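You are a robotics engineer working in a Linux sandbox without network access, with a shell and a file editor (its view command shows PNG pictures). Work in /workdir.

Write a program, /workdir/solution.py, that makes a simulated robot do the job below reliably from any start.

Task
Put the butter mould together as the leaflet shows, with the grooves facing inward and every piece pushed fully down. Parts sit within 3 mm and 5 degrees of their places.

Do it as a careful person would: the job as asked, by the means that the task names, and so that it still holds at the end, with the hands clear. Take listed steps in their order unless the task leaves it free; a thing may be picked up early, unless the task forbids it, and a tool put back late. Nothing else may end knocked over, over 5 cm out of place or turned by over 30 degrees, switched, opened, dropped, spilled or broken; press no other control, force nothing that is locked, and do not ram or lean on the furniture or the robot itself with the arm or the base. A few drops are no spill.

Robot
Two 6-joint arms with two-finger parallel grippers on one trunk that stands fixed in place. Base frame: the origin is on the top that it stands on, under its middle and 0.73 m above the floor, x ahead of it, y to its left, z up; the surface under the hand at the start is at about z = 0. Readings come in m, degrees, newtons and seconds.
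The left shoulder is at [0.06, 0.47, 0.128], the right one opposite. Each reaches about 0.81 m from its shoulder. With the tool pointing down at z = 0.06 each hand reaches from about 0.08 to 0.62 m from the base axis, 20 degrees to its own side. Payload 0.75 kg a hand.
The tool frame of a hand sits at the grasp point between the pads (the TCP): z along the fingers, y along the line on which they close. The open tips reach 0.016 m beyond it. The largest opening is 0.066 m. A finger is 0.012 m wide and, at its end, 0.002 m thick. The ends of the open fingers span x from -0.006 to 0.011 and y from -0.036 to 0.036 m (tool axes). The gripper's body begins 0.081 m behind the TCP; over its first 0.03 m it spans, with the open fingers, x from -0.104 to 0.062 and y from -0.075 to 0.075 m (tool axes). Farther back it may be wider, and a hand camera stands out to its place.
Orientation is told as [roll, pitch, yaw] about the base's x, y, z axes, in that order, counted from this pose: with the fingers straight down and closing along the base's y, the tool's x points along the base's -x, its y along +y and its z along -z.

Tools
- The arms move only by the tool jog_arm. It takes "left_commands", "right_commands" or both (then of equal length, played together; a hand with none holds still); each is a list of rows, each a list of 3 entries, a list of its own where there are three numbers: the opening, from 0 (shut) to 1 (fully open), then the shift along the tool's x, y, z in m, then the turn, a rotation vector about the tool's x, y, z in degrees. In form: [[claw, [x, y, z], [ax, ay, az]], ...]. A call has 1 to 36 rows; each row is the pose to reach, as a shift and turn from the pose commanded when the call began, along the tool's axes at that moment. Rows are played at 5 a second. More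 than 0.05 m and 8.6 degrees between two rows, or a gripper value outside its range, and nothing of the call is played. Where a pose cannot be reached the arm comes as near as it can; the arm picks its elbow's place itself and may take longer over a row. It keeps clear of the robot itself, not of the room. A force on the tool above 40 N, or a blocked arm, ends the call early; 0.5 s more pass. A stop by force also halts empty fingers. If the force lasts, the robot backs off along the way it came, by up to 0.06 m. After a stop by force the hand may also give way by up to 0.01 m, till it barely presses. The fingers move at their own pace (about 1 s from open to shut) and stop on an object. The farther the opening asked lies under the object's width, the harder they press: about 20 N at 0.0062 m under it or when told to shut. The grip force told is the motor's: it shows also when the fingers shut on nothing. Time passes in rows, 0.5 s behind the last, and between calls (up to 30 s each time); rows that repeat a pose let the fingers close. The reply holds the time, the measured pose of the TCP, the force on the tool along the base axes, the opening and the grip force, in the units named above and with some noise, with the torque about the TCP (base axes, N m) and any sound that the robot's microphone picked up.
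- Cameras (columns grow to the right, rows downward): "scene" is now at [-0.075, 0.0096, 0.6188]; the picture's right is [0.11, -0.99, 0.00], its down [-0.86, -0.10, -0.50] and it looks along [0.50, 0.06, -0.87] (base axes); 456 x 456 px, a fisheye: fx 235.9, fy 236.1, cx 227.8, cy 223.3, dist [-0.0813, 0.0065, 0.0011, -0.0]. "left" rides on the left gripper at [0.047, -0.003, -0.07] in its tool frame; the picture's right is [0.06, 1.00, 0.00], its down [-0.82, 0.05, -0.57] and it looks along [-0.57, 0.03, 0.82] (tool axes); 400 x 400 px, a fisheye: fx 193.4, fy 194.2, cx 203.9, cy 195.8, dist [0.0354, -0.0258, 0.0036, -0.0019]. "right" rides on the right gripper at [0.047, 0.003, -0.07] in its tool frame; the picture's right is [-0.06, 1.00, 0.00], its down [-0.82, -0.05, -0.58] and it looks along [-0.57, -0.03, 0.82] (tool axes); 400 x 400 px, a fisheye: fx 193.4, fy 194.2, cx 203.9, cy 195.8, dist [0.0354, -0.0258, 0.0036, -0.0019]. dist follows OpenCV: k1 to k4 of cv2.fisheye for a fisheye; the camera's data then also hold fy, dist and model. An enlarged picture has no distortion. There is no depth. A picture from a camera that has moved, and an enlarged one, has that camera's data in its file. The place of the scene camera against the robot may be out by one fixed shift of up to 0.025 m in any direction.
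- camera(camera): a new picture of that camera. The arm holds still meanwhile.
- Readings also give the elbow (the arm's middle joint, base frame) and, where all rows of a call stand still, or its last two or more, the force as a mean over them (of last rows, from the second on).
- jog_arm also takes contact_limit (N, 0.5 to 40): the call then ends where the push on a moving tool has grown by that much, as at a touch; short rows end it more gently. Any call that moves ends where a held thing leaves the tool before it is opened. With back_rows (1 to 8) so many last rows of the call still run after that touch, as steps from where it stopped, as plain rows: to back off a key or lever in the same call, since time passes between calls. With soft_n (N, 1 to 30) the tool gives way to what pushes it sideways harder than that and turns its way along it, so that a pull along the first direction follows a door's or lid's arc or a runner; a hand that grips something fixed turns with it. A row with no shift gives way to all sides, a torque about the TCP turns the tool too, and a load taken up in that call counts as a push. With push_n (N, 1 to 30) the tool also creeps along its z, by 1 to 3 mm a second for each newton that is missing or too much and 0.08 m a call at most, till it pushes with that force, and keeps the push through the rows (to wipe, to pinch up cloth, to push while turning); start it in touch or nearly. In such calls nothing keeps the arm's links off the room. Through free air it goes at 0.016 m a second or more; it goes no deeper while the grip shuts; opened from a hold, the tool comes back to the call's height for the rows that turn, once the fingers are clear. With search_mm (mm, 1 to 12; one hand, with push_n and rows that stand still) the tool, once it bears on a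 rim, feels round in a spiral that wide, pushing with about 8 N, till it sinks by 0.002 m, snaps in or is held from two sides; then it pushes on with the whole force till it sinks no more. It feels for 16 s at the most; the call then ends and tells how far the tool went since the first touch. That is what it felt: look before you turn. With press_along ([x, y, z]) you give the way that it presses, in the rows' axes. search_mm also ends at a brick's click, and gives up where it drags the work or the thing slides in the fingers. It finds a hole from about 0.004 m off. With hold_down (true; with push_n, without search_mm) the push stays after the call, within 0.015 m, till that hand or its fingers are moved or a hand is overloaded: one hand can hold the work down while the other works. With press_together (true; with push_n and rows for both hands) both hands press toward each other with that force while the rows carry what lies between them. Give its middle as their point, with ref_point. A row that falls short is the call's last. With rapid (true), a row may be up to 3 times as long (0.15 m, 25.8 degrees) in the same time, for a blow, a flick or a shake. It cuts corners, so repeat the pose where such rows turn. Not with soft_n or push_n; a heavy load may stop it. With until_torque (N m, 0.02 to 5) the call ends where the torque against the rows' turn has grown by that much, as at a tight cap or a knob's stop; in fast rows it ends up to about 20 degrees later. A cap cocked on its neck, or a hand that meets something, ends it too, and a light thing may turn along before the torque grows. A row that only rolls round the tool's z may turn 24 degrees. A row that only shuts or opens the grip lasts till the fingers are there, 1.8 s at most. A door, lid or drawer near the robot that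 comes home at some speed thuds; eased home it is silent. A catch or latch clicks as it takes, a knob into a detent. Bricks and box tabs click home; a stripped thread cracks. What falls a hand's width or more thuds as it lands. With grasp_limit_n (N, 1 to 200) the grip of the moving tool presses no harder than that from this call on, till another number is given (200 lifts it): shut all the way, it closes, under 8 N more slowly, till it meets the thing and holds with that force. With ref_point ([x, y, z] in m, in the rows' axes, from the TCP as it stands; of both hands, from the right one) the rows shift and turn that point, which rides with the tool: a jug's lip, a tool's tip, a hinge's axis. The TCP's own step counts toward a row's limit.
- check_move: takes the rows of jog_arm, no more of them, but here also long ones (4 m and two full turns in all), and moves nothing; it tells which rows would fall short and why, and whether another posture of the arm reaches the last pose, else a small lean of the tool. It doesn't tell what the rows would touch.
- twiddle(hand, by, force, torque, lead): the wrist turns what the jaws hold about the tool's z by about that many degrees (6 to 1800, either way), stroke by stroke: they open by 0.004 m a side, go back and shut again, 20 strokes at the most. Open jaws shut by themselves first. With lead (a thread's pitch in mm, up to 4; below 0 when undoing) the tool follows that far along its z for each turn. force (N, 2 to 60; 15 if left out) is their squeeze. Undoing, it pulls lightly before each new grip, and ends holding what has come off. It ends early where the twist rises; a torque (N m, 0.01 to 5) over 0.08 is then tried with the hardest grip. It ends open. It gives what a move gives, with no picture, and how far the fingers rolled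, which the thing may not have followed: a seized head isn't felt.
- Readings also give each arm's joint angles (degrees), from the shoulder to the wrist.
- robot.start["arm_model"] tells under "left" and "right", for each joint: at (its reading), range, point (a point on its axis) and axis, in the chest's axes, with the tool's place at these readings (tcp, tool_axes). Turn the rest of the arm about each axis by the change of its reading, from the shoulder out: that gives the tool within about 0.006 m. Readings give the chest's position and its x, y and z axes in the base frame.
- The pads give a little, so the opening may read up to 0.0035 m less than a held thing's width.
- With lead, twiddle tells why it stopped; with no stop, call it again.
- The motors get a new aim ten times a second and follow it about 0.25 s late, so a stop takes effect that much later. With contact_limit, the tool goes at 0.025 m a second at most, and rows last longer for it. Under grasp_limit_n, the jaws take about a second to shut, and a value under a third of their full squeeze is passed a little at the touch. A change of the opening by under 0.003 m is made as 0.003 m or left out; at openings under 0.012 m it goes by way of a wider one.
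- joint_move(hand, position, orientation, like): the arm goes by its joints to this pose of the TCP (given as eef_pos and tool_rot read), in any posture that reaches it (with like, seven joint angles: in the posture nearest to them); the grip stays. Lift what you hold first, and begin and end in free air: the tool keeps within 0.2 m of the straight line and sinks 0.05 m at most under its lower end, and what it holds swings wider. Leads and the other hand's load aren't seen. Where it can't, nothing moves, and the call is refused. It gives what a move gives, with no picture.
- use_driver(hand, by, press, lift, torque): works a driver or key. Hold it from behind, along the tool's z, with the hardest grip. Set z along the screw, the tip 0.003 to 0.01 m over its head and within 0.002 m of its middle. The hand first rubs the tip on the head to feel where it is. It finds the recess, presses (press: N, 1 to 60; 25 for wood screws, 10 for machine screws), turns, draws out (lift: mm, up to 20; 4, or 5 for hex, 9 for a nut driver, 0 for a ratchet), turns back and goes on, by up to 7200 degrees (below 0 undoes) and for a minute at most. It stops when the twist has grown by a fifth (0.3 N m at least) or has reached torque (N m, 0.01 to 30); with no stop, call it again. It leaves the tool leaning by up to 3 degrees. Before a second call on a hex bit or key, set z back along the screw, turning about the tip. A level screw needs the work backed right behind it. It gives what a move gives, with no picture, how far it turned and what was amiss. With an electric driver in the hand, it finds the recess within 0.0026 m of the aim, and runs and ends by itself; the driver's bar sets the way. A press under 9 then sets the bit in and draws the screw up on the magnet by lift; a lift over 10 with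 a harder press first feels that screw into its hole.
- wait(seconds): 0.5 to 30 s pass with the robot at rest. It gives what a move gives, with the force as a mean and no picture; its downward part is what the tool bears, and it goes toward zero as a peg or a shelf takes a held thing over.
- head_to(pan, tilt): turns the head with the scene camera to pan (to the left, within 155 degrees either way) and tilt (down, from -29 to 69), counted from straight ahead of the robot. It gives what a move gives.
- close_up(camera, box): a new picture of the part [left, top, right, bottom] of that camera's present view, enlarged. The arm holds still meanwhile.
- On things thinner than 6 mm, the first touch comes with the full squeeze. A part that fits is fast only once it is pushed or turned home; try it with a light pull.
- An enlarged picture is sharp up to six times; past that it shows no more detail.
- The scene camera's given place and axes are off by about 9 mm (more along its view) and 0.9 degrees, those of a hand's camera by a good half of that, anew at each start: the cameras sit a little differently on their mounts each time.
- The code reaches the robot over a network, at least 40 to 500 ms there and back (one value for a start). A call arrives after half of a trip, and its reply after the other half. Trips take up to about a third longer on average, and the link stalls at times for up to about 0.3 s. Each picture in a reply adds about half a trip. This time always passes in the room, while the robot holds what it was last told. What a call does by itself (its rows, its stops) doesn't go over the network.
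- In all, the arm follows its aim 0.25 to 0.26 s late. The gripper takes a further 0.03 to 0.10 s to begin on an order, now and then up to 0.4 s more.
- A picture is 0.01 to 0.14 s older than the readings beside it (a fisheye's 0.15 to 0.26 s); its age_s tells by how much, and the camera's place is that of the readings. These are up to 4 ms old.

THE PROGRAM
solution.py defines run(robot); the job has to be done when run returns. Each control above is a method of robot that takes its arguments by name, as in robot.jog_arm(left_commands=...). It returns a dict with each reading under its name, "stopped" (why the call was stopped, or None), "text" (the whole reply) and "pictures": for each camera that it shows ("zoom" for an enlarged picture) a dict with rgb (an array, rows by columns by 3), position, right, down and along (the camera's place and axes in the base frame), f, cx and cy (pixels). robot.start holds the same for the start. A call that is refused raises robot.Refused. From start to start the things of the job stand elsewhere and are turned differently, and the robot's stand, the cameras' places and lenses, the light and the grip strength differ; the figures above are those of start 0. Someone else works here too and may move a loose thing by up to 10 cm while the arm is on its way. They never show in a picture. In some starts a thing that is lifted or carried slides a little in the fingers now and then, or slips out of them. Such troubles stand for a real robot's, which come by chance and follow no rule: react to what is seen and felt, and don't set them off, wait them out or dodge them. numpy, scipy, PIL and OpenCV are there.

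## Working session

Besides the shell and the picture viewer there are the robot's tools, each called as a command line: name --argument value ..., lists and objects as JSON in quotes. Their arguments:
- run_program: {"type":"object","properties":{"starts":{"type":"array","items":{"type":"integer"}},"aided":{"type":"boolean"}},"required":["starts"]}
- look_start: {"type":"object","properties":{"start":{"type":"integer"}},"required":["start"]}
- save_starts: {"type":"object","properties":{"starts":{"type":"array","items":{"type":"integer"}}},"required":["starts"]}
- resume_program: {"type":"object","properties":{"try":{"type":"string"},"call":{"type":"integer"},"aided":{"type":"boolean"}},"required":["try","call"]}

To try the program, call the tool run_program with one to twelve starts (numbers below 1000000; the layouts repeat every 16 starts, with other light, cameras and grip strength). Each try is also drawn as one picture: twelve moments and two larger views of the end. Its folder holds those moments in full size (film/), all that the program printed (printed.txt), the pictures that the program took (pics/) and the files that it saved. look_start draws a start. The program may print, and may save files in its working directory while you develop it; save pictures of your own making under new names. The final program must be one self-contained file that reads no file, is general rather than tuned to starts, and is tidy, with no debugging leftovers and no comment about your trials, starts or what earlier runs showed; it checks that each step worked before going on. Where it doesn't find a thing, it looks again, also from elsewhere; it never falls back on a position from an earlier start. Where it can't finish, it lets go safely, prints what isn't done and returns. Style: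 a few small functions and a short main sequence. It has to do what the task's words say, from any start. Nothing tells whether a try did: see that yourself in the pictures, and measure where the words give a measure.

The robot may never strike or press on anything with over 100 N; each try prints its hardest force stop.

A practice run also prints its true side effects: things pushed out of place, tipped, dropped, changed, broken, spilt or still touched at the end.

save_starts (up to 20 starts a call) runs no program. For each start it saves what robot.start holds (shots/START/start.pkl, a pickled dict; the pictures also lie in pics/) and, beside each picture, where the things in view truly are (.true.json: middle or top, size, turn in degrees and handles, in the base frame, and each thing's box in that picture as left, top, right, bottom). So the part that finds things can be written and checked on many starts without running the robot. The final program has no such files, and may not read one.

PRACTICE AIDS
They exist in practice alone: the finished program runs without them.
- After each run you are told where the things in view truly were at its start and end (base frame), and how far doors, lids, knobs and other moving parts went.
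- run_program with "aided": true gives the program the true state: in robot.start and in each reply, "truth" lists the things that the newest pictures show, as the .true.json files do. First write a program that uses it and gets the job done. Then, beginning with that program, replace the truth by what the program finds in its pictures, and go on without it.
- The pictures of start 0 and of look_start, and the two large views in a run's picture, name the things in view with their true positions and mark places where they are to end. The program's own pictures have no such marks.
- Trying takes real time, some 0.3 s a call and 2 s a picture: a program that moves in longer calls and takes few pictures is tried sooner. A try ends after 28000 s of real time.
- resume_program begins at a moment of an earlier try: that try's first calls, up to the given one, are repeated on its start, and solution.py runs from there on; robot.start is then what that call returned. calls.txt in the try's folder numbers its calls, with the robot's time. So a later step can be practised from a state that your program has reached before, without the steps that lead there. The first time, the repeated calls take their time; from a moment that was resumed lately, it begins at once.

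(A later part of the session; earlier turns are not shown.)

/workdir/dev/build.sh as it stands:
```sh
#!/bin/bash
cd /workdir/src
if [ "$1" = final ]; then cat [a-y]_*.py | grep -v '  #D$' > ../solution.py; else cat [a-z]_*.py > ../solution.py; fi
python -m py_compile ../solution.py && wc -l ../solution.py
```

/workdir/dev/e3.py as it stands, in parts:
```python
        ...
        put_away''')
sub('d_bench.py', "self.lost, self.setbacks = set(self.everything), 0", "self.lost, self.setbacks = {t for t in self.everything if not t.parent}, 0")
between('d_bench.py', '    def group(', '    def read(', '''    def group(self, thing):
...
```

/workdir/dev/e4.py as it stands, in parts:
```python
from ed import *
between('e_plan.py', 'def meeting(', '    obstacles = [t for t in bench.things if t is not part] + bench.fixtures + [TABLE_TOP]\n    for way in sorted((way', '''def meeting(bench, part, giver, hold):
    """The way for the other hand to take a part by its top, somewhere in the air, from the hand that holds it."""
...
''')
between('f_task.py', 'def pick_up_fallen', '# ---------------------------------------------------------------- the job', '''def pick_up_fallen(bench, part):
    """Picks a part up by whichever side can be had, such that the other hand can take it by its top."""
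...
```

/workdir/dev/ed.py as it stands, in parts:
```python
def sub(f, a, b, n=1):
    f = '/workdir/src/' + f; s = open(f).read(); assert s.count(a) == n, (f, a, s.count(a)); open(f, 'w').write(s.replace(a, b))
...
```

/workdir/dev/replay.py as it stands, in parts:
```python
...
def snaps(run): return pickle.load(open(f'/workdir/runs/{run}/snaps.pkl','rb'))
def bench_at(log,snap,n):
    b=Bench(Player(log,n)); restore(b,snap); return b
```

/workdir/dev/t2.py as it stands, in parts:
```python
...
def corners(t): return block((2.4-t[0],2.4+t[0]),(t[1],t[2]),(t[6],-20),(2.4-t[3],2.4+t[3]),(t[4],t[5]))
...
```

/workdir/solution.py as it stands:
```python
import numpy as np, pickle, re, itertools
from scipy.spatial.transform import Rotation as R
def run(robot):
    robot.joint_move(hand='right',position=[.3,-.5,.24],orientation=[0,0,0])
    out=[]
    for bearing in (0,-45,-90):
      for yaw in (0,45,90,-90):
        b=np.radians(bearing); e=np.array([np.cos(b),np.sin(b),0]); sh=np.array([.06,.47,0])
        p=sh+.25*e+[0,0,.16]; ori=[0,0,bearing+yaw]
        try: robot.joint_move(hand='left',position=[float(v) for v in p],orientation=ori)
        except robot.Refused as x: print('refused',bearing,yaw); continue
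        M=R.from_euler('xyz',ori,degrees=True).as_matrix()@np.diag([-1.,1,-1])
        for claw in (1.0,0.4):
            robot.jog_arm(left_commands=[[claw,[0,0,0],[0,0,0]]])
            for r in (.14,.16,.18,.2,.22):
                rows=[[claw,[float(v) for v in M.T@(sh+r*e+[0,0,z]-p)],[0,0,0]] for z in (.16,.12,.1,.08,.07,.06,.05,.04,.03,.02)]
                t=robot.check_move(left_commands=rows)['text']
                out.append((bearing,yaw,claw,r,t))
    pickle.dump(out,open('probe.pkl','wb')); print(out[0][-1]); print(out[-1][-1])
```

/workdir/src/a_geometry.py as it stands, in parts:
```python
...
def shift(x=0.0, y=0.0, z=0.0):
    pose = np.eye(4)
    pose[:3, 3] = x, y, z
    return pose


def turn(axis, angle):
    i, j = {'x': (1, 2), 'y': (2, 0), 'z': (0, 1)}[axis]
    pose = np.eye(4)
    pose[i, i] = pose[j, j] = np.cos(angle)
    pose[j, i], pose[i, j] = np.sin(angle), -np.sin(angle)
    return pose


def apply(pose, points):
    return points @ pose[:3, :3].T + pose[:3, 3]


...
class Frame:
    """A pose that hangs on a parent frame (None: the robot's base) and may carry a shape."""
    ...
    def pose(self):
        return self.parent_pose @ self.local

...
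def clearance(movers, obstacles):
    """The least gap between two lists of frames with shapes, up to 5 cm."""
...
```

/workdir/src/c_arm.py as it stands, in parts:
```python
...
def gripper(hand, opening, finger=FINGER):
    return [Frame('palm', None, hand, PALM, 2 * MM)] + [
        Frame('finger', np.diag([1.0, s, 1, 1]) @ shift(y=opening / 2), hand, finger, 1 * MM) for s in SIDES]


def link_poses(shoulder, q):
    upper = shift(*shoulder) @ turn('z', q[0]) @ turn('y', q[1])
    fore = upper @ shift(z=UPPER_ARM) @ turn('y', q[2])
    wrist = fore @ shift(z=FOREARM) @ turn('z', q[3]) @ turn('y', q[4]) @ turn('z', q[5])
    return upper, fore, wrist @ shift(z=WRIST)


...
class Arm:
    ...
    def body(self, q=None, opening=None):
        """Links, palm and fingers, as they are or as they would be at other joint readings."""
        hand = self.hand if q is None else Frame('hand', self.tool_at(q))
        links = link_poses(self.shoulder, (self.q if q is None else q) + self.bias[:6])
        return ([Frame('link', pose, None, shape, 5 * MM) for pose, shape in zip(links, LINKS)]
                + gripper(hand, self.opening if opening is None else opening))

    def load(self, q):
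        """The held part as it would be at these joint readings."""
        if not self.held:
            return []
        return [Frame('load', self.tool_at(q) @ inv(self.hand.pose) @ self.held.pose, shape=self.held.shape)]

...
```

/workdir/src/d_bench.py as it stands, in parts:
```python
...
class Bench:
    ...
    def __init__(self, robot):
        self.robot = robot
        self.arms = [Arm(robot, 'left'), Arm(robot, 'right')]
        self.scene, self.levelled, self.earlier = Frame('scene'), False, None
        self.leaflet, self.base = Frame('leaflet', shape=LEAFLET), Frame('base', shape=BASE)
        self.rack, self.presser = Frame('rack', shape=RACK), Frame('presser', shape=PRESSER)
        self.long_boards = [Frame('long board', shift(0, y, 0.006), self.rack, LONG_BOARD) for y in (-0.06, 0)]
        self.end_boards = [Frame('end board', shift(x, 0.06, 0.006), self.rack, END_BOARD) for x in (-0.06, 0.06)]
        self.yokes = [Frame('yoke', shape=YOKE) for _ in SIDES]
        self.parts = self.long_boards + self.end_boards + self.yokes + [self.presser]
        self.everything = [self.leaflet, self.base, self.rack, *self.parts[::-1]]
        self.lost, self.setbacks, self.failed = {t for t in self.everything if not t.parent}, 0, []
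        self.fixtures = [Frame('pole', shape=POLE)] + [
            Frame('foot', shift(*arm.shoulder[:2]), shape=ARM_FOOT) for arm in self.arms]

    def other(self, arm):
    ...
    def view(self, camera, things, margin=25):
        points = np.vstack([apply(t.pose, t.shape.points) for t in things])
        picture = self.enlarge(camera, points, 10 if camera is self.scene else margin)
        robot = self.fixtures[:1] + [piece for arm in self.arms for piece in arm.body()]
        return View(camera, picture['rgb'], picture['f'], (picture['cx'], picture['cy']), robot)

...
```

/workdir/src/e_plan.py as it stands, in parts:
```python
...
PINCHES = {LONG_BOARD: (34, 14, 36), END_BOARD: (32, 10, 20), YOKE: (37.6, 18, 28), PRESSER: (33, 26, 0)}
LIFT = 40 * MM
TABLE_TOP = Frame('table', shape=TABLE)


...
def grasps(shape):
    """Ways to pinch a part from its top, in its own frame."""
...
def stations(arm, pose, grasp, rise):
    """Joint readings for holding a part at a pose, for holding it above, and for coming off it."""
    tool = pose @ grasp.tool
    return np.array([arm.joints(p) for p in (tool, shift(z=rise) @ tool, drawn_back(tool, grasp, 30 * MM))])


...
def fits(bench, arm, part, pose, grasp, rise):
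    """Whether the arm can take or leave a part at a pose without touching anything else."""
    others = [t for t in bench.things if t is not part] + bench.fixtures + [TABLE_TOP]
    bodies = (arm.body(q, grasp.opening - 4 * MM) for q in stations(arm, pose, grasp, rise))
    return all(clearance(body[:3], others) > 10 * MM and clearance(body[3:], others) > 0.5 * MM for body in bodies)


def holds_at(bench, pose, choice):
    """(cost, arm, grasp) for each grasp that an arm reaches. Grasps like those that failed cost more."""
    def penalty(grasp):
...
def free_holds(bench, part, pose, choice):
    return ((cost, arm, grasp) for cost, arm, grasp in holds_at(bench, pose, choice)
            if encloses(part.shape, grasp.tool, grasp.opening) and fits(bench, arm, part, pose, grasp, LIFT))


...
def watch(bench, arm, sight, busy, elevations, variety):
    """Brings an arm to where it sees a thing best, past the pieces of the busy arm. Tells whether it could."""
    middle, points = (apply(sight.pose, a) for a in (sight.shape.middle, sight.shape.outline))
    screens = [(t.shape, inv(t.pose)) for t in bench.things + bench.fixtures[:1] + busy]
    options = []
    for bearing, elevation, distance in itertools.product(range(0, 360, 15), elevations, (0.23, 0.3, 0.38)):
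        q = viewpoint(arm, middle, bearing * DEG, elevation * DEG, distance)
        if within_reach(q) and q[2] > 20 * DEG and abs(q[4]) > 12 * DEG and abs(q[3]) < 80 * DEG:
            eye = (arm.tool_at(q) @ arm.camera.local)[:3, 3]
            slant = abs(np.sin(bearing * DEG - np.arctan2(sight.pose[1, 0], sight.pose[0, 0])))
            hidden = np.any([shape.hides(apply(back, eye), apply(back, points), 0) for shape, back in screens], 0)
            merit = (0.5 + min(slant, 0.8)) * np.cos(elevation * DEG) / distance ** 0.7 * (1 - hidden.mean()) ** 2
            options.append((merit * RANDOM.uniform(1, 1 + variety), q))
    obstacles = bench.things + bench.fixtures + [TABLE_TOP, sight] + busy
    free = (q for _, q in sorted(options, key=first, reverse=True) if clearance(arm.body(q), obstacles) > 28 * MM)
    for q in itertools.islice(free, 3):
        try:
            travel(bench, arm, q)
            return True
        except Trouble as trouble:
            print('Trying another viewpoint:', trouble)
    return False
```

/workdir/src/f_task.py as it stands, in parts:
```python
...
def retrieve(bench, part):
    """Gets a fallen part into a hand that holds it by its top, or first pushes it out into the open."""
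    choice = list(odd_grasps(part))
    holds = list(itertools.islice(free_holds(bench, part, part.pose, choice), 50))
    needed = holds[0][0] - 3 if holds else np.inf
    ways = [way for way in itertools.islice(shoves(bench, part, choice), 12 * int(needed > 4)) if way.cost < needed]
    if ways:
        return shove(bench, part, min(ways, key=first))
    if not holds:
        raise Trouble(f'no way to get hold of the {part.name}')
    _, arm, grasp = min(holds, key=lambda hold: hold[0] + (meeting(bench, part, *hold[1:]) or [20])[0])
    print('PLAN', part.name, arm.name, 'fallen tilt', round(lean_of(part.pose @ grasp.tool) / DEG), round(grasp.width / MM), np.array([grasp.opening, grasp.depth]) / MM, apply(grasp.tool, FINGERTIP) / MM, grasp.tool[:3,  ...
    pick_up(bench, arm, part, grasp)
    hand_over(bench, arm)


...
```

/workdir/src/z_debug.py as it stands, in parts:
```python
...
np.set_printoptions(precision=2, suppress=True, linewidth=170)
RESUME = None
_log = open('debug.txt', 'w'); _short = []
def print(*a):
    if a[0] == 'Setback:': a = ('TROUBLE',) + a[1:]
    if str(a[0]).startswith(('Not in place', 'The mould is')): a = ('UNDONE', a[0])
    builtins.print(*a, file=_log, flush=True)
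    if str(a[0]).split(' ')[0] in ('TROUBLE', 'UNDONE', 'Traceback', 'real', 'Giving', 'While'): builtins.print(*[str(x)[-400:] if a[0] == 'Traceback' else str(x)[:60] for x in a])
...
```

```bash
cd /workdir; dev/build.sh; python - <<'E'
import pickle,re,glob
f=glob.glob('/workdir/runs/032_start0/**/probe.pkl',recursive=True); print(f)
out=pickle.load(open(f[0],'rb'))
zs=(160,120,100,80,70,60,50,40,30,20)
seen=set()
tab={}
for b,y,c,r,t in out:
    m=re.findall(r'row (\d+)',t)
    tab.setdefault((b,y,c),[]).append(zs[int(m[0])-1] if m else 0)
    if len(seen)<3 and m and t not in seen: seen.add(t); print(t)
for k,v in tab.items(): print(k,v)
E
```

```text
1774 ../solution.py
['/workdir/runs/032_start0/probe.pkl']
left hand would fall short: row 3, 4, 5, 6, 7, 8, 9, 10 (row 3: the arm would meet the robot's body; short by 0.005 m and 0.0 degrees; no clear posture reaches the last pose from here)
left hand would fall short: row 7, 8, 9, 10 (row 7: the arm would meet the robot's body; short by 0.012 m and 0.0 degrees; no clear posture reaches the last pose from here; it does with the tool turned by [0.0, 15.0, 0.0] degrees about the base axes)
left hand would fall short: row 6, 7, 8, 9, 10 (row 6: the arm would meet the robot's body; short by 0.011 m and 0.0 degrees; no clear posture reaches the last pose from here; it does with the tool turned by [-21.0, 21.0, 0.0] degrees about the base axes)
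(0, 0, 1.0) [0, 0, 0, 0, 0]
(0, 0, 0.4) [0, 0, 0, 0, 0]
(0, 45, 1.0) [100, 50, 0, 0, 0]
(0, 45, 0.4) [60, 0, 0, 0, 0]
(0, 90, 1.0) [100, 60, 0, 0, 0]
(0, 90, 0.4) [60, 0, 0, 0, 0]
(0, -90, 1.0) [100, 60, 0, 0, 0]
(0, -90, 0.4) [60, 0, 0, 0, 0]
(-45, 0, 1.0) [0, 0, 0, 0, 0]
(-45, 0, 0.4) [30, 0, 0, 0, 0]
(-45, 45, 1.0) [80, 60, 0, 0, 0]
(-45, 45, 0.4) [70, 40, 0, 0, 0]
(-45, 90, 1.0) [80, 70, 0, 0, 0]
(-45, 90, 0.4) [70, 0, 0, 0, 0]
(-45, -90, 1.0) [80, 70, 0, 0, 0]
(-45, -90, 0.4) [70, 0, 0, 0, 0]
(-90, 0, 1.0) [0, 0, 0, 0, 0]
(-90, 0, 0.4) [0, 0, 0, 0, 0]
(-90, 45, 1.0) [70, 30, 0, 0, 0]
(-90, 45, 0.4) [50, 0, 0, 0, 0]
(-90, 90, 1.0) [100, 60, 0, 0, 0]
(-90, 90, 0.4) [60, 0, 0, 0, 0]
(-90, -90, 1.0) [100, 60, 0, 0, 0]
(-90, -90, 0.4) [60, 0, 0, 0, 0]
```

```bash
cd /workdir/dev; cat > x7.py <<'E'
from lib import *
import re,os
np.set_printoptions(precision=0,suppress=True,linewidth=200)
out=pickle.load(open('/workdir/runs/032_start0/probe.pkl','rb')); zs=(160,120,100,80,70,60,50,40,30,20); D=[]
for b,y,c,r,t in out:
    m=re.findall(r'row (\d+)',t); k=int(m[0])-1 if m else 99
    for i,z in enumerate(zs[:k+1]):
        D.append((i==k,shift(r*np.cos(b*DEG),r*np.sin(b*DEG),z*MM)@turn('z',(b+y)*DEG)@FINGERS_DOWN,c*.066,'probe'))
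for d in sorted(glob.glob('/workdir/runs/0[23]*_start*')):
    if not os.path.exists(d+'/log.pkl'): continue
    last=None
    for n,e in enumerate(pickle.load(open(d+'/log.pkl','rb'))):
        if not e: continue
        name,kw,r=e[:3]
        if name=='joint_move' and last:
            h=kw['hand']; sh=np.array([.06,.47 if h=='left' else -.47,0]); T=shift(*(np.array(kw['position'])-sh)); T[:3,:3]=Rotation.from_euler('xyz',kw['orientation'],degrees=True).as_matrix()@np.diag([-1.,1,-1])
            if np.hypot(*T[:2,3])<.26: D.append(('refused' in r,T,last[h+'_opening'],d[-11:]+' %d'%n))
        if 'left_opening' in r: last=r
pickle.dump(D,open('/tmp/D.pkl','wb'))
E
OMP_NUM_THREADS=1 python x7.py; cat > x8.py <<'E'
from lib import *
np.set_printoptions(precision=0,suppress=True,linewidth=200)
D=pickle.load(open('/tmp/D.pkl','rb')); F=[Frame('f',shape=ARM_FOOT)]
rows=[]
for ref,T,o,name in D:
    g=gripper(Frame('h',T),o)
    p=np.vstack([apply(f.pose,FINGER.corners.reshape(-1,3)) for f in g[1:]])
    knuckle=apply(T,np.array([[0,s*(o/2+.031),-.06] for s in SIDES]))
    rows.append((ref,name,clearance(g[1:],F)*1e3,clearance(g[:1],F)*1e3,min(norm(k-[0,0,min(k[2],.08)]) for k in knuckle)*1e3,min(norm(k-[0,0,min(k[2],.1)]) for k in knuckle)*1e3,min(norm(k-[0,0,min(k[2],.128)]) for k in knuckle)*1e3))
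for k in range(2,7):
    worst=max(o[k] for o in rows if o[0]); print(k,'refused up to',worst,'accepted below',sum(o[k]<worst for o in rows if not o[0]),'of them logs',sum(o[k]<worst for o in rows if not o[0] and o[1]!='probe'),'least accepted',min(o[k] for o in rows if not o[0]))
rows.sort(key=lambda o:o[5])
for o in rows:
    if o[1]!='probe' and o[5]<125 : print('REF' if o[0] else '   ',o[1],np.array(o[2:]))
E
OMP_NUM_THREADS=1 python x8.py
```

```text
2 refused up to 25.95712751035724 accepted below 38 of them logs 3 least accepted 13.887429282924801
3 refused up to 41.13708498984761 accepted below 434 of them logs 134 least accepted 8.000000000000007
4 refused up to 147.15175839927974 accepted below 335 of them logs 55 least accepted 107.00535074336071
5 refused up to 146.81157992474573 accepted below 418 of them logs 98 least accepted 96.82974749528162
6 refused up to 146.81157992474573 accepted below 508 of them logs 134 least accepted 82.4621125123532
REF 031_start53 110 [ 24.  18. 105. 104. 104.]
    022_start23 647 [ 28.  27. 110. 104. 102.]
    022_start23 641 [ 30.  26. 112. 105. 101.]
    031_start53 179 [ 23.  20. 107. 106. 106.]
    031_start53 109 [ 30.  24. 109. 106. 106.]
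REF 031_start53 252 [ 23.  20. 107. 107. 107.]
    031_start53 185 [ 25.  21. 108. 107. 107.]
REF 031_start53 155 [ 23.  19. 108. 107. 107.]
    031_start53 178 [ 30.  29. 111. 107. 107.]
    031_start53 150 [ 32.  38. 114. 108. 105.]
REF 031_start53 208 [ 24.  31. 110. 108. 108.]
    022_start23 640 [ 33.  27. 117. 109. 102.]
    031_start53 174 [ 33.  40. 115. 109. 105.]
    031_start53 207 [ 29.  40. 113. 109. 108.]
    031_start53 154 [ 30.  25. 113. 109. 108.]
REF 031_start53 132 [ 24.  23. 111. 109. 109.]
    031_start53 251 [ 31.  24. 111. 110. 110.]
    031_start53 131 [ 30.  34. 115. 110. 110.]
REF 031_start53 230 [ 24.  36. 113. 111. 111.]
    028_start30 449 [ 24.  17. 117. 111. 109.]
    028_start30 443 [ 29.  18. 119. 111. 107.]
    031_start53 229 [ 29.  45. 116. 112. 111.]
    031_start53 105 [ 37.  41. 118. 112. 109.]
    031_start53 127 [ 32.  44. 119. 112. 107.]
    031_start53 203 [ 36.  45. 123. 114. 108.]
    031_start53 247 [ 37.  33. 119. 115. 114.]
    028_start30 442 [ 30.  17. 124. 115. 108.]
    022_start23 636 [ 41.  28. 127. 116. 104.]
    031_start53 225 [ 38.  44. 126. 118. 111.]
REF 031_start53 275 [ 23.  41. 121. 118. 118.]
    031_start53 274 [ 29.  43. 123. 118. 117.]
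    028_start30 438 [ 36.  28. 131. 120. 109.]
    020_start21 437 [ 37.  23. 127. 120. 116.]
    030_start46 365 [ 34.  16. 128. 120. 115.]
    020_start21 442 [ 39.  22. 128. 121. 116.]
    028_start37 433 [ 38.  22. 130. 123. 119.]
    020_start21 436 [ 40.  20. 133. 124. 117.]
    031_start53 270 [ 35.  40. 132. 124. 118.]
    020_start21 441 [ 41.  21. 134. 125. 117.]
```

```bash
cd /workdir; cp -r src src_v031; cd dev; cat ed.py; python - <<'E'
from ed import *
import inspect
sub('e_plan.py','''    others = [t for t in bench.things if t is not part] + bench.fixtures + [TABLE_TOP]
    bodies = (arm.body(q, grasp.opening - 4 * MM) for q in stations(arm, pose, grasp, rise))
    return all(clearance(body[:3], others) > 10 * MM and clearance(body[3:], others) > 0.5 * MM for body in bodies)
''','''    others = [t for t in bench.things if t is not part] + bench.fixtures + [TABLE_TOP]
    places = stations(arm, pose, grasp, rise)
    bodies = (arm.body(q, grasp.opening - 4 * MM) for q in places)
    fingers_as_read = gripper(Frame('hand', link_poses(arm.shoulder, places[0])[2]), grasp.opening)[1:]
    return clearance(fingers_as_read, bench.fixtures) > SELF_MARGIN and all(
        clearance(body[:3], others) > 10 * MM and clearance(body[3:], others) > 0.5 * MM for body in bodies)
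''')
sub('e_plan.py','''LIFT = 40 * MM
''','''LIFT = 40 * MM
SELF_MARGIN = 27 * MM  # The robot refuses to bring its fingers nearer to its own body.
''')
sub('f_task.py','needed = holds[0][0] - 3 if holds else np.inf','needed = holds[0][0] + max(-3, 2 * bench.setbacks - 7) if holds else np.inf')
E
ls; cat w1.py | head -60
```

```text
def sub(f, a, b, n=1):
    f = '/workdir/src/' + f; s = open(f).read(); assert s.count(a) == n, (f, a, s.count(a)); open(f, 'w').write(s.replace(a, b))
def between(f, a, b, new):
    f = '/workdir/src/' + f; s = open(f).read(); i = s.index(a); j = s.index(b, i) if b else len(s); open(f, 'w').write(s[:i] + new + s[j:])
a3.pkl
a3.py
a3b.py
a4.py
a5.py
build.sh
calls.py
e1.py
e2.py
e3.py
e4.py
ed.py
exp.sh
exp1.py
exp10.py
exp11.py
exp2.py
exp3.py
exp4.py
exp5.py
exp6.py
exp7.py
exp8.py
exp9.py
exp_common.py
geo.py
k1.py
k1_1.pkl
k1_11.pkl
k2.py
k3.py
lib.py
m1.pkl
m1.py
m2.pkl
m2.py
m3.pkl
m3.py
m4.py
replay.py
s1.py
s2.py
s3.py
s4.py
smoke.py
sum.py
t1.py
t10.py
t11.py
t12.py
t2.py
t3.py
t4.py
t5.py
t6.py
t6b.py
t7.py
t8.py
t9.py
tl.py
u1.py
u10.py
u2.py
u3.py
u4.py
u5.py
u6.py
u7.py
u8.py
u9.py
v1.py
v2.py
w1.py
w2.py
w3.py
w4.py
x1.py
x2.py
x3.py
x4.py
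x5.py
x6.py
x7.py
x8.py
from replay import *
import glob,re
def euler(pose): return Rotation.from_matrix(pose[:3, :3]).as_euler('xyz', degrees=True).round()
def hunts(pattern):
    for d in sorted(glob.glob('/workdir/runs/'+pattern)):
        run=d.split('/')[-1]; S=snaps(run); log=load(run)
        for k in S:
            if k[0]=='hunt':
                n=max(j for (kind,j) in S if kind=='survey' and j<=k[1])
                e=max([j for (kind,j) in S if kind=='survey' and j<n and not S[kind,j]['bench']['setbacks']],default=None)
                b=bench_at(log,S[k][0],n); v=b.overview(); b.earlier=e and bench_at(log,S['survey',e],e).overview(); yield run,k[1],b,v,b.everything[S[k][1]]
if __name__=='__main__':
  for run,n,b,v,thing in hunts(sys.argv[1]):
    t=time.time(); last=thing.pose; v.forget(sightings([v],b.things,b.known))
    g=b.guesses(thing,v,last); out=[]
    for p in g[:3]:
        thing.put(p); seen=sightings([v],[thing],b.known+[thing]); out.append('%s %s %.2f/%.2f'%((p[:3,3]/MM).round().astype(int),euler(p).astype(int),evidence(seen)/len(thing.shape.points),support(seen)))
    print(run,n,thing.name,(last[:3,3]/MM).round(),'%.0fs'%(time.time()-t),*out,sep=' | ',flush=True)
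```

```bash
cd /workdir/dev; ./build.sh; cat replay.py | head -40; cat > y1.py <<'E'
from replay import *
import glob,re
import solution as S_
for d in sorted(glob.glob('/workdir/runs/03[01]_*')):
    run=d.split('/')[-1]; S=snaps(run); log=load(run); ks=sorted(k[1] for k in S if k[0]=='stock'); n=ks[1]
    b=bench_at(log,S['stock',n],n); out=[]
    for p in b.parts:
        r=[]
        for m in (-1,27e-3):
            fits.__globals__['SELF_MARGIN']=m
            h=list(free_holds(b,p,p.pose,grasps(p.shape))); r.append((len(h),round(h[0][0],2) if h else None))
        if r[0]!=r[1]: out.append((p.name,r))
    print(run,out,flush=True)
E
sed -i '/import solution as/d' y1.py; OMP_NUM_THREADS=1 python y1.py
```

```text
1778 ../solution.py
from lib import *
import copy, time
_dbg=open('/workdir/src/z_debug.py').read()
exec(_dbg[_dbg.index('def frames_of'):_dbg.index('def overlay')]); exec(_dbg[_dbg.index('def describe'):_dbg.index('SNAPS = {}')])
class Player:
    Refused=RuntimeError
    def __init__(s,log,n): s.start=log[0][2]; s.log=log; s.n=n
    def __getattr__(s,name):
        def call(**kw):
            s.n+=1; assert s.log[s.n][0]==name,(s.log[s.n][0],name); return s.log[s.n][2]
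        return call
def snaps(run): return pickle.load(open(f'/workdir/runs/{run}/snaps.pkl','rb'))
def bench_at(log,snap,n):
    b=Bench(Player(log,n)); restore(b,snap); return b
030_start42 []
030_start43 []
030_start44 [('long board', [(54, np.float64(0.02)), (53, np.float64(0.02))])]
030_start45 []
030_start46 [('yoke', [(68, np.float64(0.02)), (26, np.float64(0.07))])]
030_start47 []
030_start48 [('long board', [(58, np.float64(0.02)), (46, np.float64(0.02))])]
030_start49 []
031_start50 [('long board', [(42, np.float64(0.02)), (41, np.float64(0.02))]), ('yoke', [(64, np.float64(0.02)), (58, np.float64(0.02))]), ('presser', [(100, np.float64(0.02)), (98, np.float64(0.02))])]
031_start51 [('long board', [(55, np.float64(0.02)), (38, np.float64(0.02))]), ('yoke', [(29, np.float64(0.26)), (8, np.float64(2.09))])]
031_start52 [('long board', [(52, np.float64(0.02)), (48, np.float64(0.02))])]
031_start53 [('yoke', [(69, np.float64(0.02)), (43, np.float64(0.02))])]
031_start54 []
031_start55 []
031_start56 []
031_start57 [('long board', [(58, np.float64(0.02)), (55, np.float64(0.02))])]
```

```bash
cd /workdir/dev; cat > y2.py <<'E'
from replay import *
import glob,re,os
np.set_printoptions(precision=0,suppress=True,linewidth=200)
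for run in ('031_start51','030_start46'):
    S=snaps(run); log=load(run); ks=sorted(k[1] for k in S if k[0]=='stock'); n=ks[1]
    b=bench_at(log,S['stock',n],n); print([ (y.pose[:3,3]*1e3) for y in b.yokes])
P=[Frame('p',shape=POLE)]; rows=[]
for d in sorted(glob.glob('/workdir/runs/0[23]*_start*')):
    if not os.path.exists(d+'/log.pkl'): continue
    last=None
    for n,e in enumerate(pickle.load(open(d+'/log.pkl','rb'))):
        if not e: continue
        name,kw,r=e[:3]
        if name=='joint_move' and last:
            h=kw['hand']; T=shift(*kw['position']); T[:3,:3]=Rotation.from_euler('xyz',kw['orientation'],degrees=True).as_matrix()@np.diag([-1.,1,-1])
            if np.hypot(*T[:2,3])<.2:
                g=gripper(Frame('h',T),last[h+'_opening']); rows.append((clearance(g[1:],P)*1e3,clearance(g[:1],P)*1e3,'refused' in r,d[-11:],n,T[:3,3]*1e3))
        if 'left_opening' in r: last=r
rows.sort(key=first)
for r in rows[:12]: print(r)
rows.sort(key=lambda r:r[1])
for r in rows[:5]: print(r)
E
OMP_NUM_THREADS=1 python y2.py
```

```text
[array([125., 108.,   0.]), array([ 97., -24.,   0.])]
[array([ 178., -354.,    0.]), array([ 139., -129.,   -0.])]
(np.float64(24.611449675353793), np.float64(17.099566400404136), False, '031_start56', 282, array([98., 29., 57.]))
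(np.float64(25.66519396835591), np.float64(32.010244815596025), False, '031_start54', 300, array([101., -55.,  56.]))
(np.float64(25.83160970608879), np.float64(27.59626754735988), False, '022_start24', 295, array([111., -13.,  56.]))
(np.float64(27.07301168961633), np.float64(13.978570586320696), False, '020_start19', 284, array([108., -37.,  72.]))
(np.float64(27.18399526358309), np.float64(16.7588119765502), False, '020_start19', 291, array([106., -36.,  76.]))
(np.float64(27.420382004845894), np.float64(25.520890227475494), False, '031_start56', 275, array([102.,  27.,  78.]))
(np.float64(27.444409848481165), np.float64(15.124625108752413), False, '020_start19', 289, array([107., -36.,  75.]))
(np.float64(27.563235501054148), np.float64(11.892605707237294), False, '031_start51', 405, array([100., -32.,  64.]))
(np.float64(28.824065961815595), np.float64(19.64625097443137), False, '021_start22', 518, array([ -27., -135.,   42.]))
(np.float64(28.959215554634472), np.float64(36.430623571467734), False, '031_start54', 294, array([103., -57.,  79.]))
(np.float64(28.961465966051925), np.float64(34.39594181405889), False, '028_start38', 279, array([101., -86.,  55.]))
(np.float64(28.978363471186665), np.float64(20.711596007916306), False, '031_start56', 274, array([91., 28., 96.]))
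(np.float64(29.85292422150375), np.float64(11.00171748630481), False, '031_start54', 267, array([104., -50.,  60.]))
(np.float64(27.563235501054148), np.float64(11.892605707237294), False, '031_start51', 405, array([100., -32.,  64.]))
(np.float64(29.92467454314164), np.float64(13.283374773306434), False, '031_start54', 270, array([106., -52.,  55.]))
(np.float64(27.07301168961633), np.float64(13.978570586320696), False, '020_start19', 284, array([108., -37.,  72.]))
(np.float64(27.444409848481165), np.float64(15.124625108752413), False, '020_start19', 289, array([107., -36.,  75.]))
```

```bash
cd /workdir; cat > solution.py <<'E'
import numpy as np, pickle, re, itertools
from scipy.spatial.transform import Rotation as R
def run(robot):
    robot.joint_move(hand='right',position=[.3,-.5,.24],orientation=[0,0,0])
    out=[]
    for bearing in (0,45,90):
      for yaw in (0,45,90):
        b=np.radians(bearing); e=np.array([np.cos(b),np.sin(b),0]); sh=np.array([0,0,0])
        p=sh+.2*e+[0,0,.16]; ori=[0,0,bearing+yaw-180*(bearing+yaw>100)]
        try: robot.joint_move(hand='left',position=[float(v) for v in p],orientation=ori)
        except robot.Refused as x: print('refused',bearing,yaw); continue
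        M=R.from_euler('xyz',ori,degrees=True).as_matrix()@np.diag([-1.,1,-1])
        for claw in (1.0,0.4):
            robot.jog_arm(left_commands=[[claw,[0,0,0],[0,0,0]]])
            for z in (.06,.025):
                rows=[[claw,[float(v) for v in M.T@(sh+r*e+[0,0,z]-p)],[0,0,0]] for r in np.arange(.2,.055,-.01)]
                t=robot.check_move(left_commands=rows)['text']
                out.append((bearing,ori[2],claw,z,t))
    pickle.dump(out,open('probe.pkl','wb'))
E
```

```text
(no output)
```

run_program --starts '[0]' --aided true

```text
start 0: the program ran to its end; ended at 56 s after 64 calls; force stops 0; side effects: none; picture: runs/033_start0/film.png
truly, at the start (base frame, m): mould base middle [0.247, 0.038, 0.017], turned -171.0 degrees; long mould board middle [0.25, 0.33, 0.036], turned -110.0 degrees; end board middle [0.286, 0.253, 0.032], turned -110.0 degrees; mould yoke middle [0.473, -0.058, 0.026], turned 139.0 degrees; long mould board middle [0.194, 0.35, 0.036], turned -110.0 degrees; end board middle [0.327, 0.365, 0.032], turned -110.0 degrees; mould yoke middle [0.118, -0.127, 0.026], turned -17.0 degrees; butter presser middle [0.396, -0.207, 0.025], turned 45.0 degrees; draining rack middle [0.25, 0.33, 0.008], turned -110.0 degrees; leaflet middle [0.649, 0.13, 0.133], turned -92.0 degrees
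truly, at the end (base frame, m): mould base middle [0.247, 0.038, 0.017], turned -171.0 degrees; long mould board middle [0.25, 0.33, 0.036], turned -110.0 degrees; end board middle [0.286, 0.253, 0.032], turned -110.0 degrees; mould yoke middle [0.473, -0.058, 0.026], turned 139.0 degrees; long mould board middle [0.194, 0.35, 0.036], turned -110.0 degrees; end board middle [0.327, 0.365, 0.032], turned -110.0 degrees; mould yoke middle [0.118, -0.127, 0.026], turned -17.0 degrees; butter presser middle [0.396, -0.207, 0.025], turned 45.0 degrees; draining rack middle [0.25, 0.33, 0.008], turned -110.0 degrees
```

```bash
cd /workdir/dev; ./build.sh; cat > x9.py <<'E'
from lib import *
import re
out=pickle.load(open('/workdir/runs/033_start0/probe.pkl','rb')); P=[Frame('p',shape=POLE)]; rs=np.arange(.2,.055,-.01)
for b,y,c,z,t in out:
    m=re.findall(r'row (\d+)',t); k=int(m[0])-1 if m else len(rs)-1; r=rs[k]
    g=gripper(Frame('h',shift(r*np.cos(b*DEG),r*np.sin(b*DEG),z)@turn('z',y*DEG)@FINGERS_DOWN),c*.066)
    print(b,y,c,z,'%.2f'%r,'fingers %.0f palm %.0f'%(clearance(g[1:],P)*1e3,clearance(g[:1],P)*1e3),re.findall(r': ([a-z\' ]+); short by ([\d.]+)',t)[:1])
E
OMP_NUM_THREADS=1 python x9.py
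```

```text
1778 ../solution.py
0 0 1.0 0.06 0.06 fingers 1 palm -12 [("the arm would meet the robot's body", '0.008')]
0 0 1.0 0.025 0.07 fingers -1 palm -11 [("the arm would meet the robot's body", '0.011')]
0 0 0.4 0.06 0.06 fingers 1 palm -12 [("the arm would meet the robot's body", '0.008')]
0 0 0.4 0.025 0.07 fingers -0 palm -11 [("the arm would meet the robot's body", '0.011')]
0 45 1.0 0.06 0.07 fingers -8 palm -5 [("the arm would meet the robot's body", '0.013')]
0 45 1.0 0.025 0.09 fingers -6 palm 1 [("the arm would meet the robot's body", '0.005')]
0 45 0.4 0.06 0.06 fingers -9 palm -7 [("the arm would meet the robot's body", '0.012')]
0 45 0.4 0.025 0.08 fingers -4 palm -4 [("the arm would meet the robot's body", '0.007')]
0 90 1.0 0.06 0.08 fingers -1 palm -9 []
0 90 1.0 0.025 0.10 fingers -1 palm 2 [("the arm would meet the robot's body", '0.005')]
0 90 0.4 0.06 0.08 fingers 10 palm -9 []
0 90 0.4 0.025 0.09 fingers 7 palm -7 [("the arm would meet the robot's body", '0.008')]
45 45 1.0 0.06 0.06 fingers 7 palm -20 [("the arm would meet the robot's body", '0.011')]
45 45 1.0 0.025 0.08 fingers 14 palm -9 [("the arm would meet the robot's body", '0.006')]
45 45 0.4 0.06 0.06 fingers -1 palm -20 [("the arm would meet the robot's body", '0.011')]
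45 45 0.4 0.025 0.08 fingers 3 palm -9 [("the arm would meet the robot's body", '0.006')]
45 90 1.0 0.06 0.11 fingers 14 palm 18 []
45 90 1.0 0.025 0.11 fingers 5 palm 18 []
45 90 0.4 0.06 0.11 fingers 14 palm 18 []
45 90 0.4 0.025 0.11 fingers 6 palm 18 []
45 -45 1.0 0.06 0.08 fingers -12 palm -17 [("the arm would meet the robot's body", '0.009')]
45 -45 1.0 0.025 0.10 fingers -4 palm -8 [("the arm would meet the robot's body", '0.005')]
45 -45 0.4 0.06 0.08 fingers -1 palm -17 [("the arm would meet the robot's body", '0.006')]
45 -45 0.4 0.025 0.09 fingers -4 palm -14 [("the arm would meet the robot's body", '0.011')]
90 90 1.0 0.06 0.07 fingers 9 palm -22 [("the arm would meet the robot's body", '0.007')]
90 90 1.0 0.025 0.07 fingers -1 palm -22 [("the arm would meet the robot's body", '0.013')]
90 90 0.4 0.06 0.07 fingers 9 palm -22 [("the arm would meet the robot's body", '0.007')]
90 90 0.4 0.025 0.07 fingers -0 palm -22 [("the arm would meet the robot's body", '0.013')]
90 -45 1.0 0.06 0.08 fingers -13 palm -24 [("the arm would meet the robot's body", '0.004')]
90 -45 1.0 0.025 0.09 fingers -4 palm -16 [("the arm would meet the robot's body", '0.006')]
90 -45 0.4 0.06 0.08 fingers 1 palm -24 [("the arm would meet the robot's body", '0.004')]
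90 -45 0.4 0.025 0.08 fingers -1 palm -21 [("the arm would meet the robot's body", '0.006')]
90 0 1.0 0.06 0.09 fingers -4 palm -20 [("the arm would meet the robot's body", '0.005')]
90 0 1.0 0.025 0.10 fingers -1 palm -10 [("the arm would meet the robot's body", '0.005')]
90 0 0.4 0.06 0.09 fingers 16 palm -20 [("the arm would meet the robot's body", '0.005')]
90 0 0.4 0.025 0.09 fingers 7 palm -20 [("the arm would meet the robot's body", '0.008')]
```

```bash
cd /workdir/dev; grep -n "fixtures\[" ../src/*.py; python - <<'E'
from ed import *
sub('d_bench.py','''        self.fixtures = [Frame('pole', shape=POLE)] + [
            Frame('foot', shift(*arm.shoulder[:2]), shape=ARM_FOOT) for arm in self.arms]
''','''        self.pole = Frame('pole', shape=POLE)
        self.feet = [Frame('foot', shift(*arm.shoulder[:2]), shape=ARM_FOOT) for arm in self.arms]
        self.fixtures = [self.pole] + self.feet
''')
sub('d_bench.py','self.fixtures[:1] +','[self.pole] +')
sub('e_plan.py','bench.fixtures[:1] +','[bench.pole] +')
sub('e_plan.py','clearance(fingers_as_read, bench.fixtures) > SELF_MARGIN','clearance(fingers_as_read, bench.feet) > FOOT_MARGIN')
sub('e_plan.py','SELF_MARGIN = 27 * MM  # The robot refuses to bring its fingers nearer to its own body.','FOOT_MARGIN = 27 * MM  # The robot refuses to bring its fingers nearer to the foot of an arm.')
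sub('z_debug.py','RESUME = None',"RESUME = ('031_start53', 84, 3)")
E
./build.sh; grep -n "fixtures\[" ../src/*.py
```

```text
../src/d_bench.py:75:        robot = self.fixtures[:1] + [piece for arm in self.arms for piece in arm.body()]
../src/e_plan.py:249:    screens = [(t.shape, inv(t.pose)) for t in bench.things + bench.fixtures[:1] + busy]
1779 ../solution.py
```

resume_program --try "031_start53" --call 84

```text
start 53: the program ran to its end; ended at 409 s after 172 calls; force stops 0; side effects: none; picture: runs/034_start53/film.png
truly, at the start (base frame, m): mould base middle [0.198, -0.042, 0.017], turned 94.0 degrees; long mould board middle [0.242, 0.248, 0.036], turned -96.0 degrees; end board middle [0.296, 0.183, 0.032], turned -96.0 degrees; mould yoke middle [0.208, -0.251, 0.026], turned -135.0 degrees; long mould board middle [0.182, 0.254, 0.036], turned -96.0 degrees; end board middle [0.307, 0.302, 0.032], turned -96.0 degrees; mould yoke middle [0.18, -0.353, 0.026], turned 56.0 degrees; butter presser middle [0.345, -0.27, 0.025], turned 128.0 degrees; leaflet middle [0.536, -0.115, 0.133], turned -88.0 degrees; draining rack middle [0.242, 0.248, 0.008], turned -96.0 degrees
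truly, at the end (base frame, m): mould base middle [0.198, -0.041, 0.017], turned 94.0 degrees; long mould board middle [0.163, -0.043, 0.05], turned 94.0 degrees; end board middle [0.296, 0.183, 0.032], turned -96.0 degrees; mould yoke middle [0.208, -0.251, 0.026], turned -135.0 degrees; long mould board middle [0.232, -0.039, 0.05], turned -86.0 degrees; end board middle [0.308, 0.302, 0.032], turned -96.0 degrees; mould yoke middle [0.18, -0.353, 0.026], turned 56.0 degrees; butter presser middle [0.345, -0.27, 0.025], turned 128.0 degrees; draining rack middle [0.242, 0.249, 0.008], turned -96.0 degrees; leaflet middle [0.536, -0.115, 0.133], turned -88.0 degrees
TROUBLE no way to get hold of the long board
UNDONE ['end board', 'end board', 'yoke', 'yoke', 'presser']
real 278 s, cpu 87 s, calls 257
```

```bash
cd /workdir/dev; grep -v "^  *arrive\|^  down" ../runs/034_start53/debug.txt | cut -c1-260 | head -60
```

```text
stock 84
    survey 90: scene l 142/0.97 b 974/0.88 r 672/0.52 p 314/0.87 y 297/0.90 y 295/0.78 e 170/0.92 e 170/0.87 l 430/0.82 lost ['long board'] []
HUNT 96 long board
    guesses scene 43 s [196.0, 370.0, 18.0, -90.0, -6.0, -97.0] [196.0, 370.0, 17.0, -90.0, -6.0, -97.0]
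IDENT 101 True [196. 370.  17.] [-90.  -6. -97.] bottom -0.9 scene l 435/0.94 | left l 424/0.89 merit 0.99
TROUBLE no way to get hold of the long board
stock 103
    survey 104: scene l 142/0.98 b 974/0.89 r 559/0.62 p 314/0.87 y 297/0.91 y 295/0.84 e 170/0.94 e 170/0.92 l 392/0.83 l 424/0.94 lost [] []
PLAN long board left fallen tilt 1 60 [66. 10.] [-13.49   1.36  30.  ] [-0.    0.   -1.   -0.13  0.99  0.  ]
    look 114: scene l 372/0.98 | left l 187/1.00  moved 
  pick [  0.26   0.31 -31.88  -0.31   0.13  -0.13]
    look 119: scene l 233/0.98 | left l 195/0.98  moved 
  pick [ 0.67  0.66  0.2  -0.08  0.02 -0.19]
  closed 0.0597 25.7 [ 0.88 -0.33 -0.26  0.    0.04 -0.26]
  lifted 1.0 [-0.7   0.27 -0.03  0.11  0.11  0.12]
MEET 9.500894052903098 [ 0.04 -0.    0.05] 19.999999999999993 [ 0.23 -0.02  0.25]
    look 133: scene l 317/0.96 l 316/0.96 | left l 182/0.87 l 182/0.87 | right l 328/0.88 l 327/0.87  moved 
  pick [ -6.17   8.38 -29.24   2.19   1.73   3.38]
    look 139: scene l 328/0.94 l 309/0.95 | left l 182/0.88 l 182/0.88 | right l 191/0.97 l 191/0.97  moved 
  pick [ 2.68 -0.89  1.5  -0.11  0.34 -0.39]
  closed 0.0134 26.2 [-0.05 -1.2  -0.42  0.01  0.01 -0.36]
stock 149
    survey 152: scene l 142/0.96 b 974/0.89 r 672/0.67 p 314/0.87 y 297/0.88 y 295/0.82 e 170/0.94 e 170/0.88 l 430/0.83 lost [] []
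  lifted 0.9618320610687023 [-0.19  0.44 -1.98 -0.15  0.48 -0.9 ]
PLAN long board right 0.53 tilt 20 [ 0.24 -0.04  0.02]
    look 162: scene b 855/0.87 l 292/0.99 | right b 218/0.89 l 136/0.96 | left b 606/0.81 l 207/0.98  moved 
  hover [-1.31  0.36 16.77  1.98 -0.22 -0.82] goal [ 0. -0.  0.  0. -0. -0.]
    look 172: scene b 722/0.86 l 296/0.99 | right b 199/0.80 l 134/0.90 | left b 533/0.76 l 221/0.90  moved 
  hover [ 1.14 -0.04 -0.56  0.15 -0.27 -0.27] goal [ 0.  0.  0.  0. -0. -0.]
    look 180: scene b 702/0.86 l 226/0.58 | right b 169/0.86 l 137/0.96 | left b 363/0.59 l 163/0.75  moved left hand 3.5
  seat [3.18 0.29 0.5  0.28 0.36 0.12]
    look 187: scene b 787/0.81 l 326/0.97 | right b 297/0.86 l 221/0.97 | left b 345/0.74 l 242/0.92  moved 
  released [-0.21  0.65  0.02  0.75  0.08 -0.14]
stock 191
    survey 195: scene l 142/0.97 b 818/0.79 r 672/0.66 p 314/0.87 y 297/0.84 y 295/0.81 e 170/0.94 e 170/0.90 l 430/0.82 l 384/0.92 lost [] []
PLAN long board left 0.33 tilt 0 [ 0.17 -0.05  0.02]
    look 204: scene r 636/0.69 e 170/0.94 e 44/0.91 l 330/0.88 | left r 354/0.80 e 74/0.95 e 39/0.87 l 259/0.93  moved left hand 5.3
  pick [ -1.58  -0.7  -24.88  -3.36   0.56  -0.88]
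    look 209: scene r 607/0.69 e 170/0.98 l 256/0.89 | left r 255/0.82 e 83/0.92 e 7/1.00 l 163/0.94  moved long board 2.5
  pick [ 0.16  0.91  1.22 -0.13  0.03 -0.24]
  closed 0.0133 26.3 [ 0.83  0.2  -0.22 -0.04  0.04  0.09]
  lifted 0.9746192893401016 [-2.21 -0.13 -0.01  0.31  0.03 -0.13]
    look 227: scene b 314/0.83 l 13/0.85 l 246/0.93 | left b 86/1.00 l 121/0.93 l 203/0.93 | right b 659/0.79 l 60/0.72 l 218/0.94  moved 
  hover [ 1.67  4.95 15.09 -0.86 -0.35 -0.3 ] goal [-0.  0.  0.  0.  0.  0.]
    look 239: scene b 310/0.84 l 16/0.94 l 269/0.88 | left b 155/0.91 l 95/0.95 l 154/0.97 | right b 495/0.85 l 125/0.75 l 255/0.92  moved 
  hover [ 0.49  0.26 -1.28  0.27 -0.14  0.18] goal [ 0. -0. -0.  0.  0. -0.]
    look 245: scene b 285/0.90 l 201/0.91 | left b 109/0.98 l 57/0.84 l 177/0.94 | right b 411/0.84 l 177/0.79 l 214/0.86  moved 
  seat [-0.21  0.89  0.36  0.29  0.06  0.2 ]
    look 252: scene b 339/0.86 l 187/0.98 l 53/0.94 | left b 122/0.98 l 174/0.92 l 118/0.90 | right b 416/0.84 l 253/0.91 l 233/0.81  moved 
  released [ 0.46  1.33  0.26 -0.1   0.02  0.28]
UNDONE ['end board', 'end board', 'yoke', 'yoke', 'presser']
real 278 s, cpu 87 s, calls 257
```

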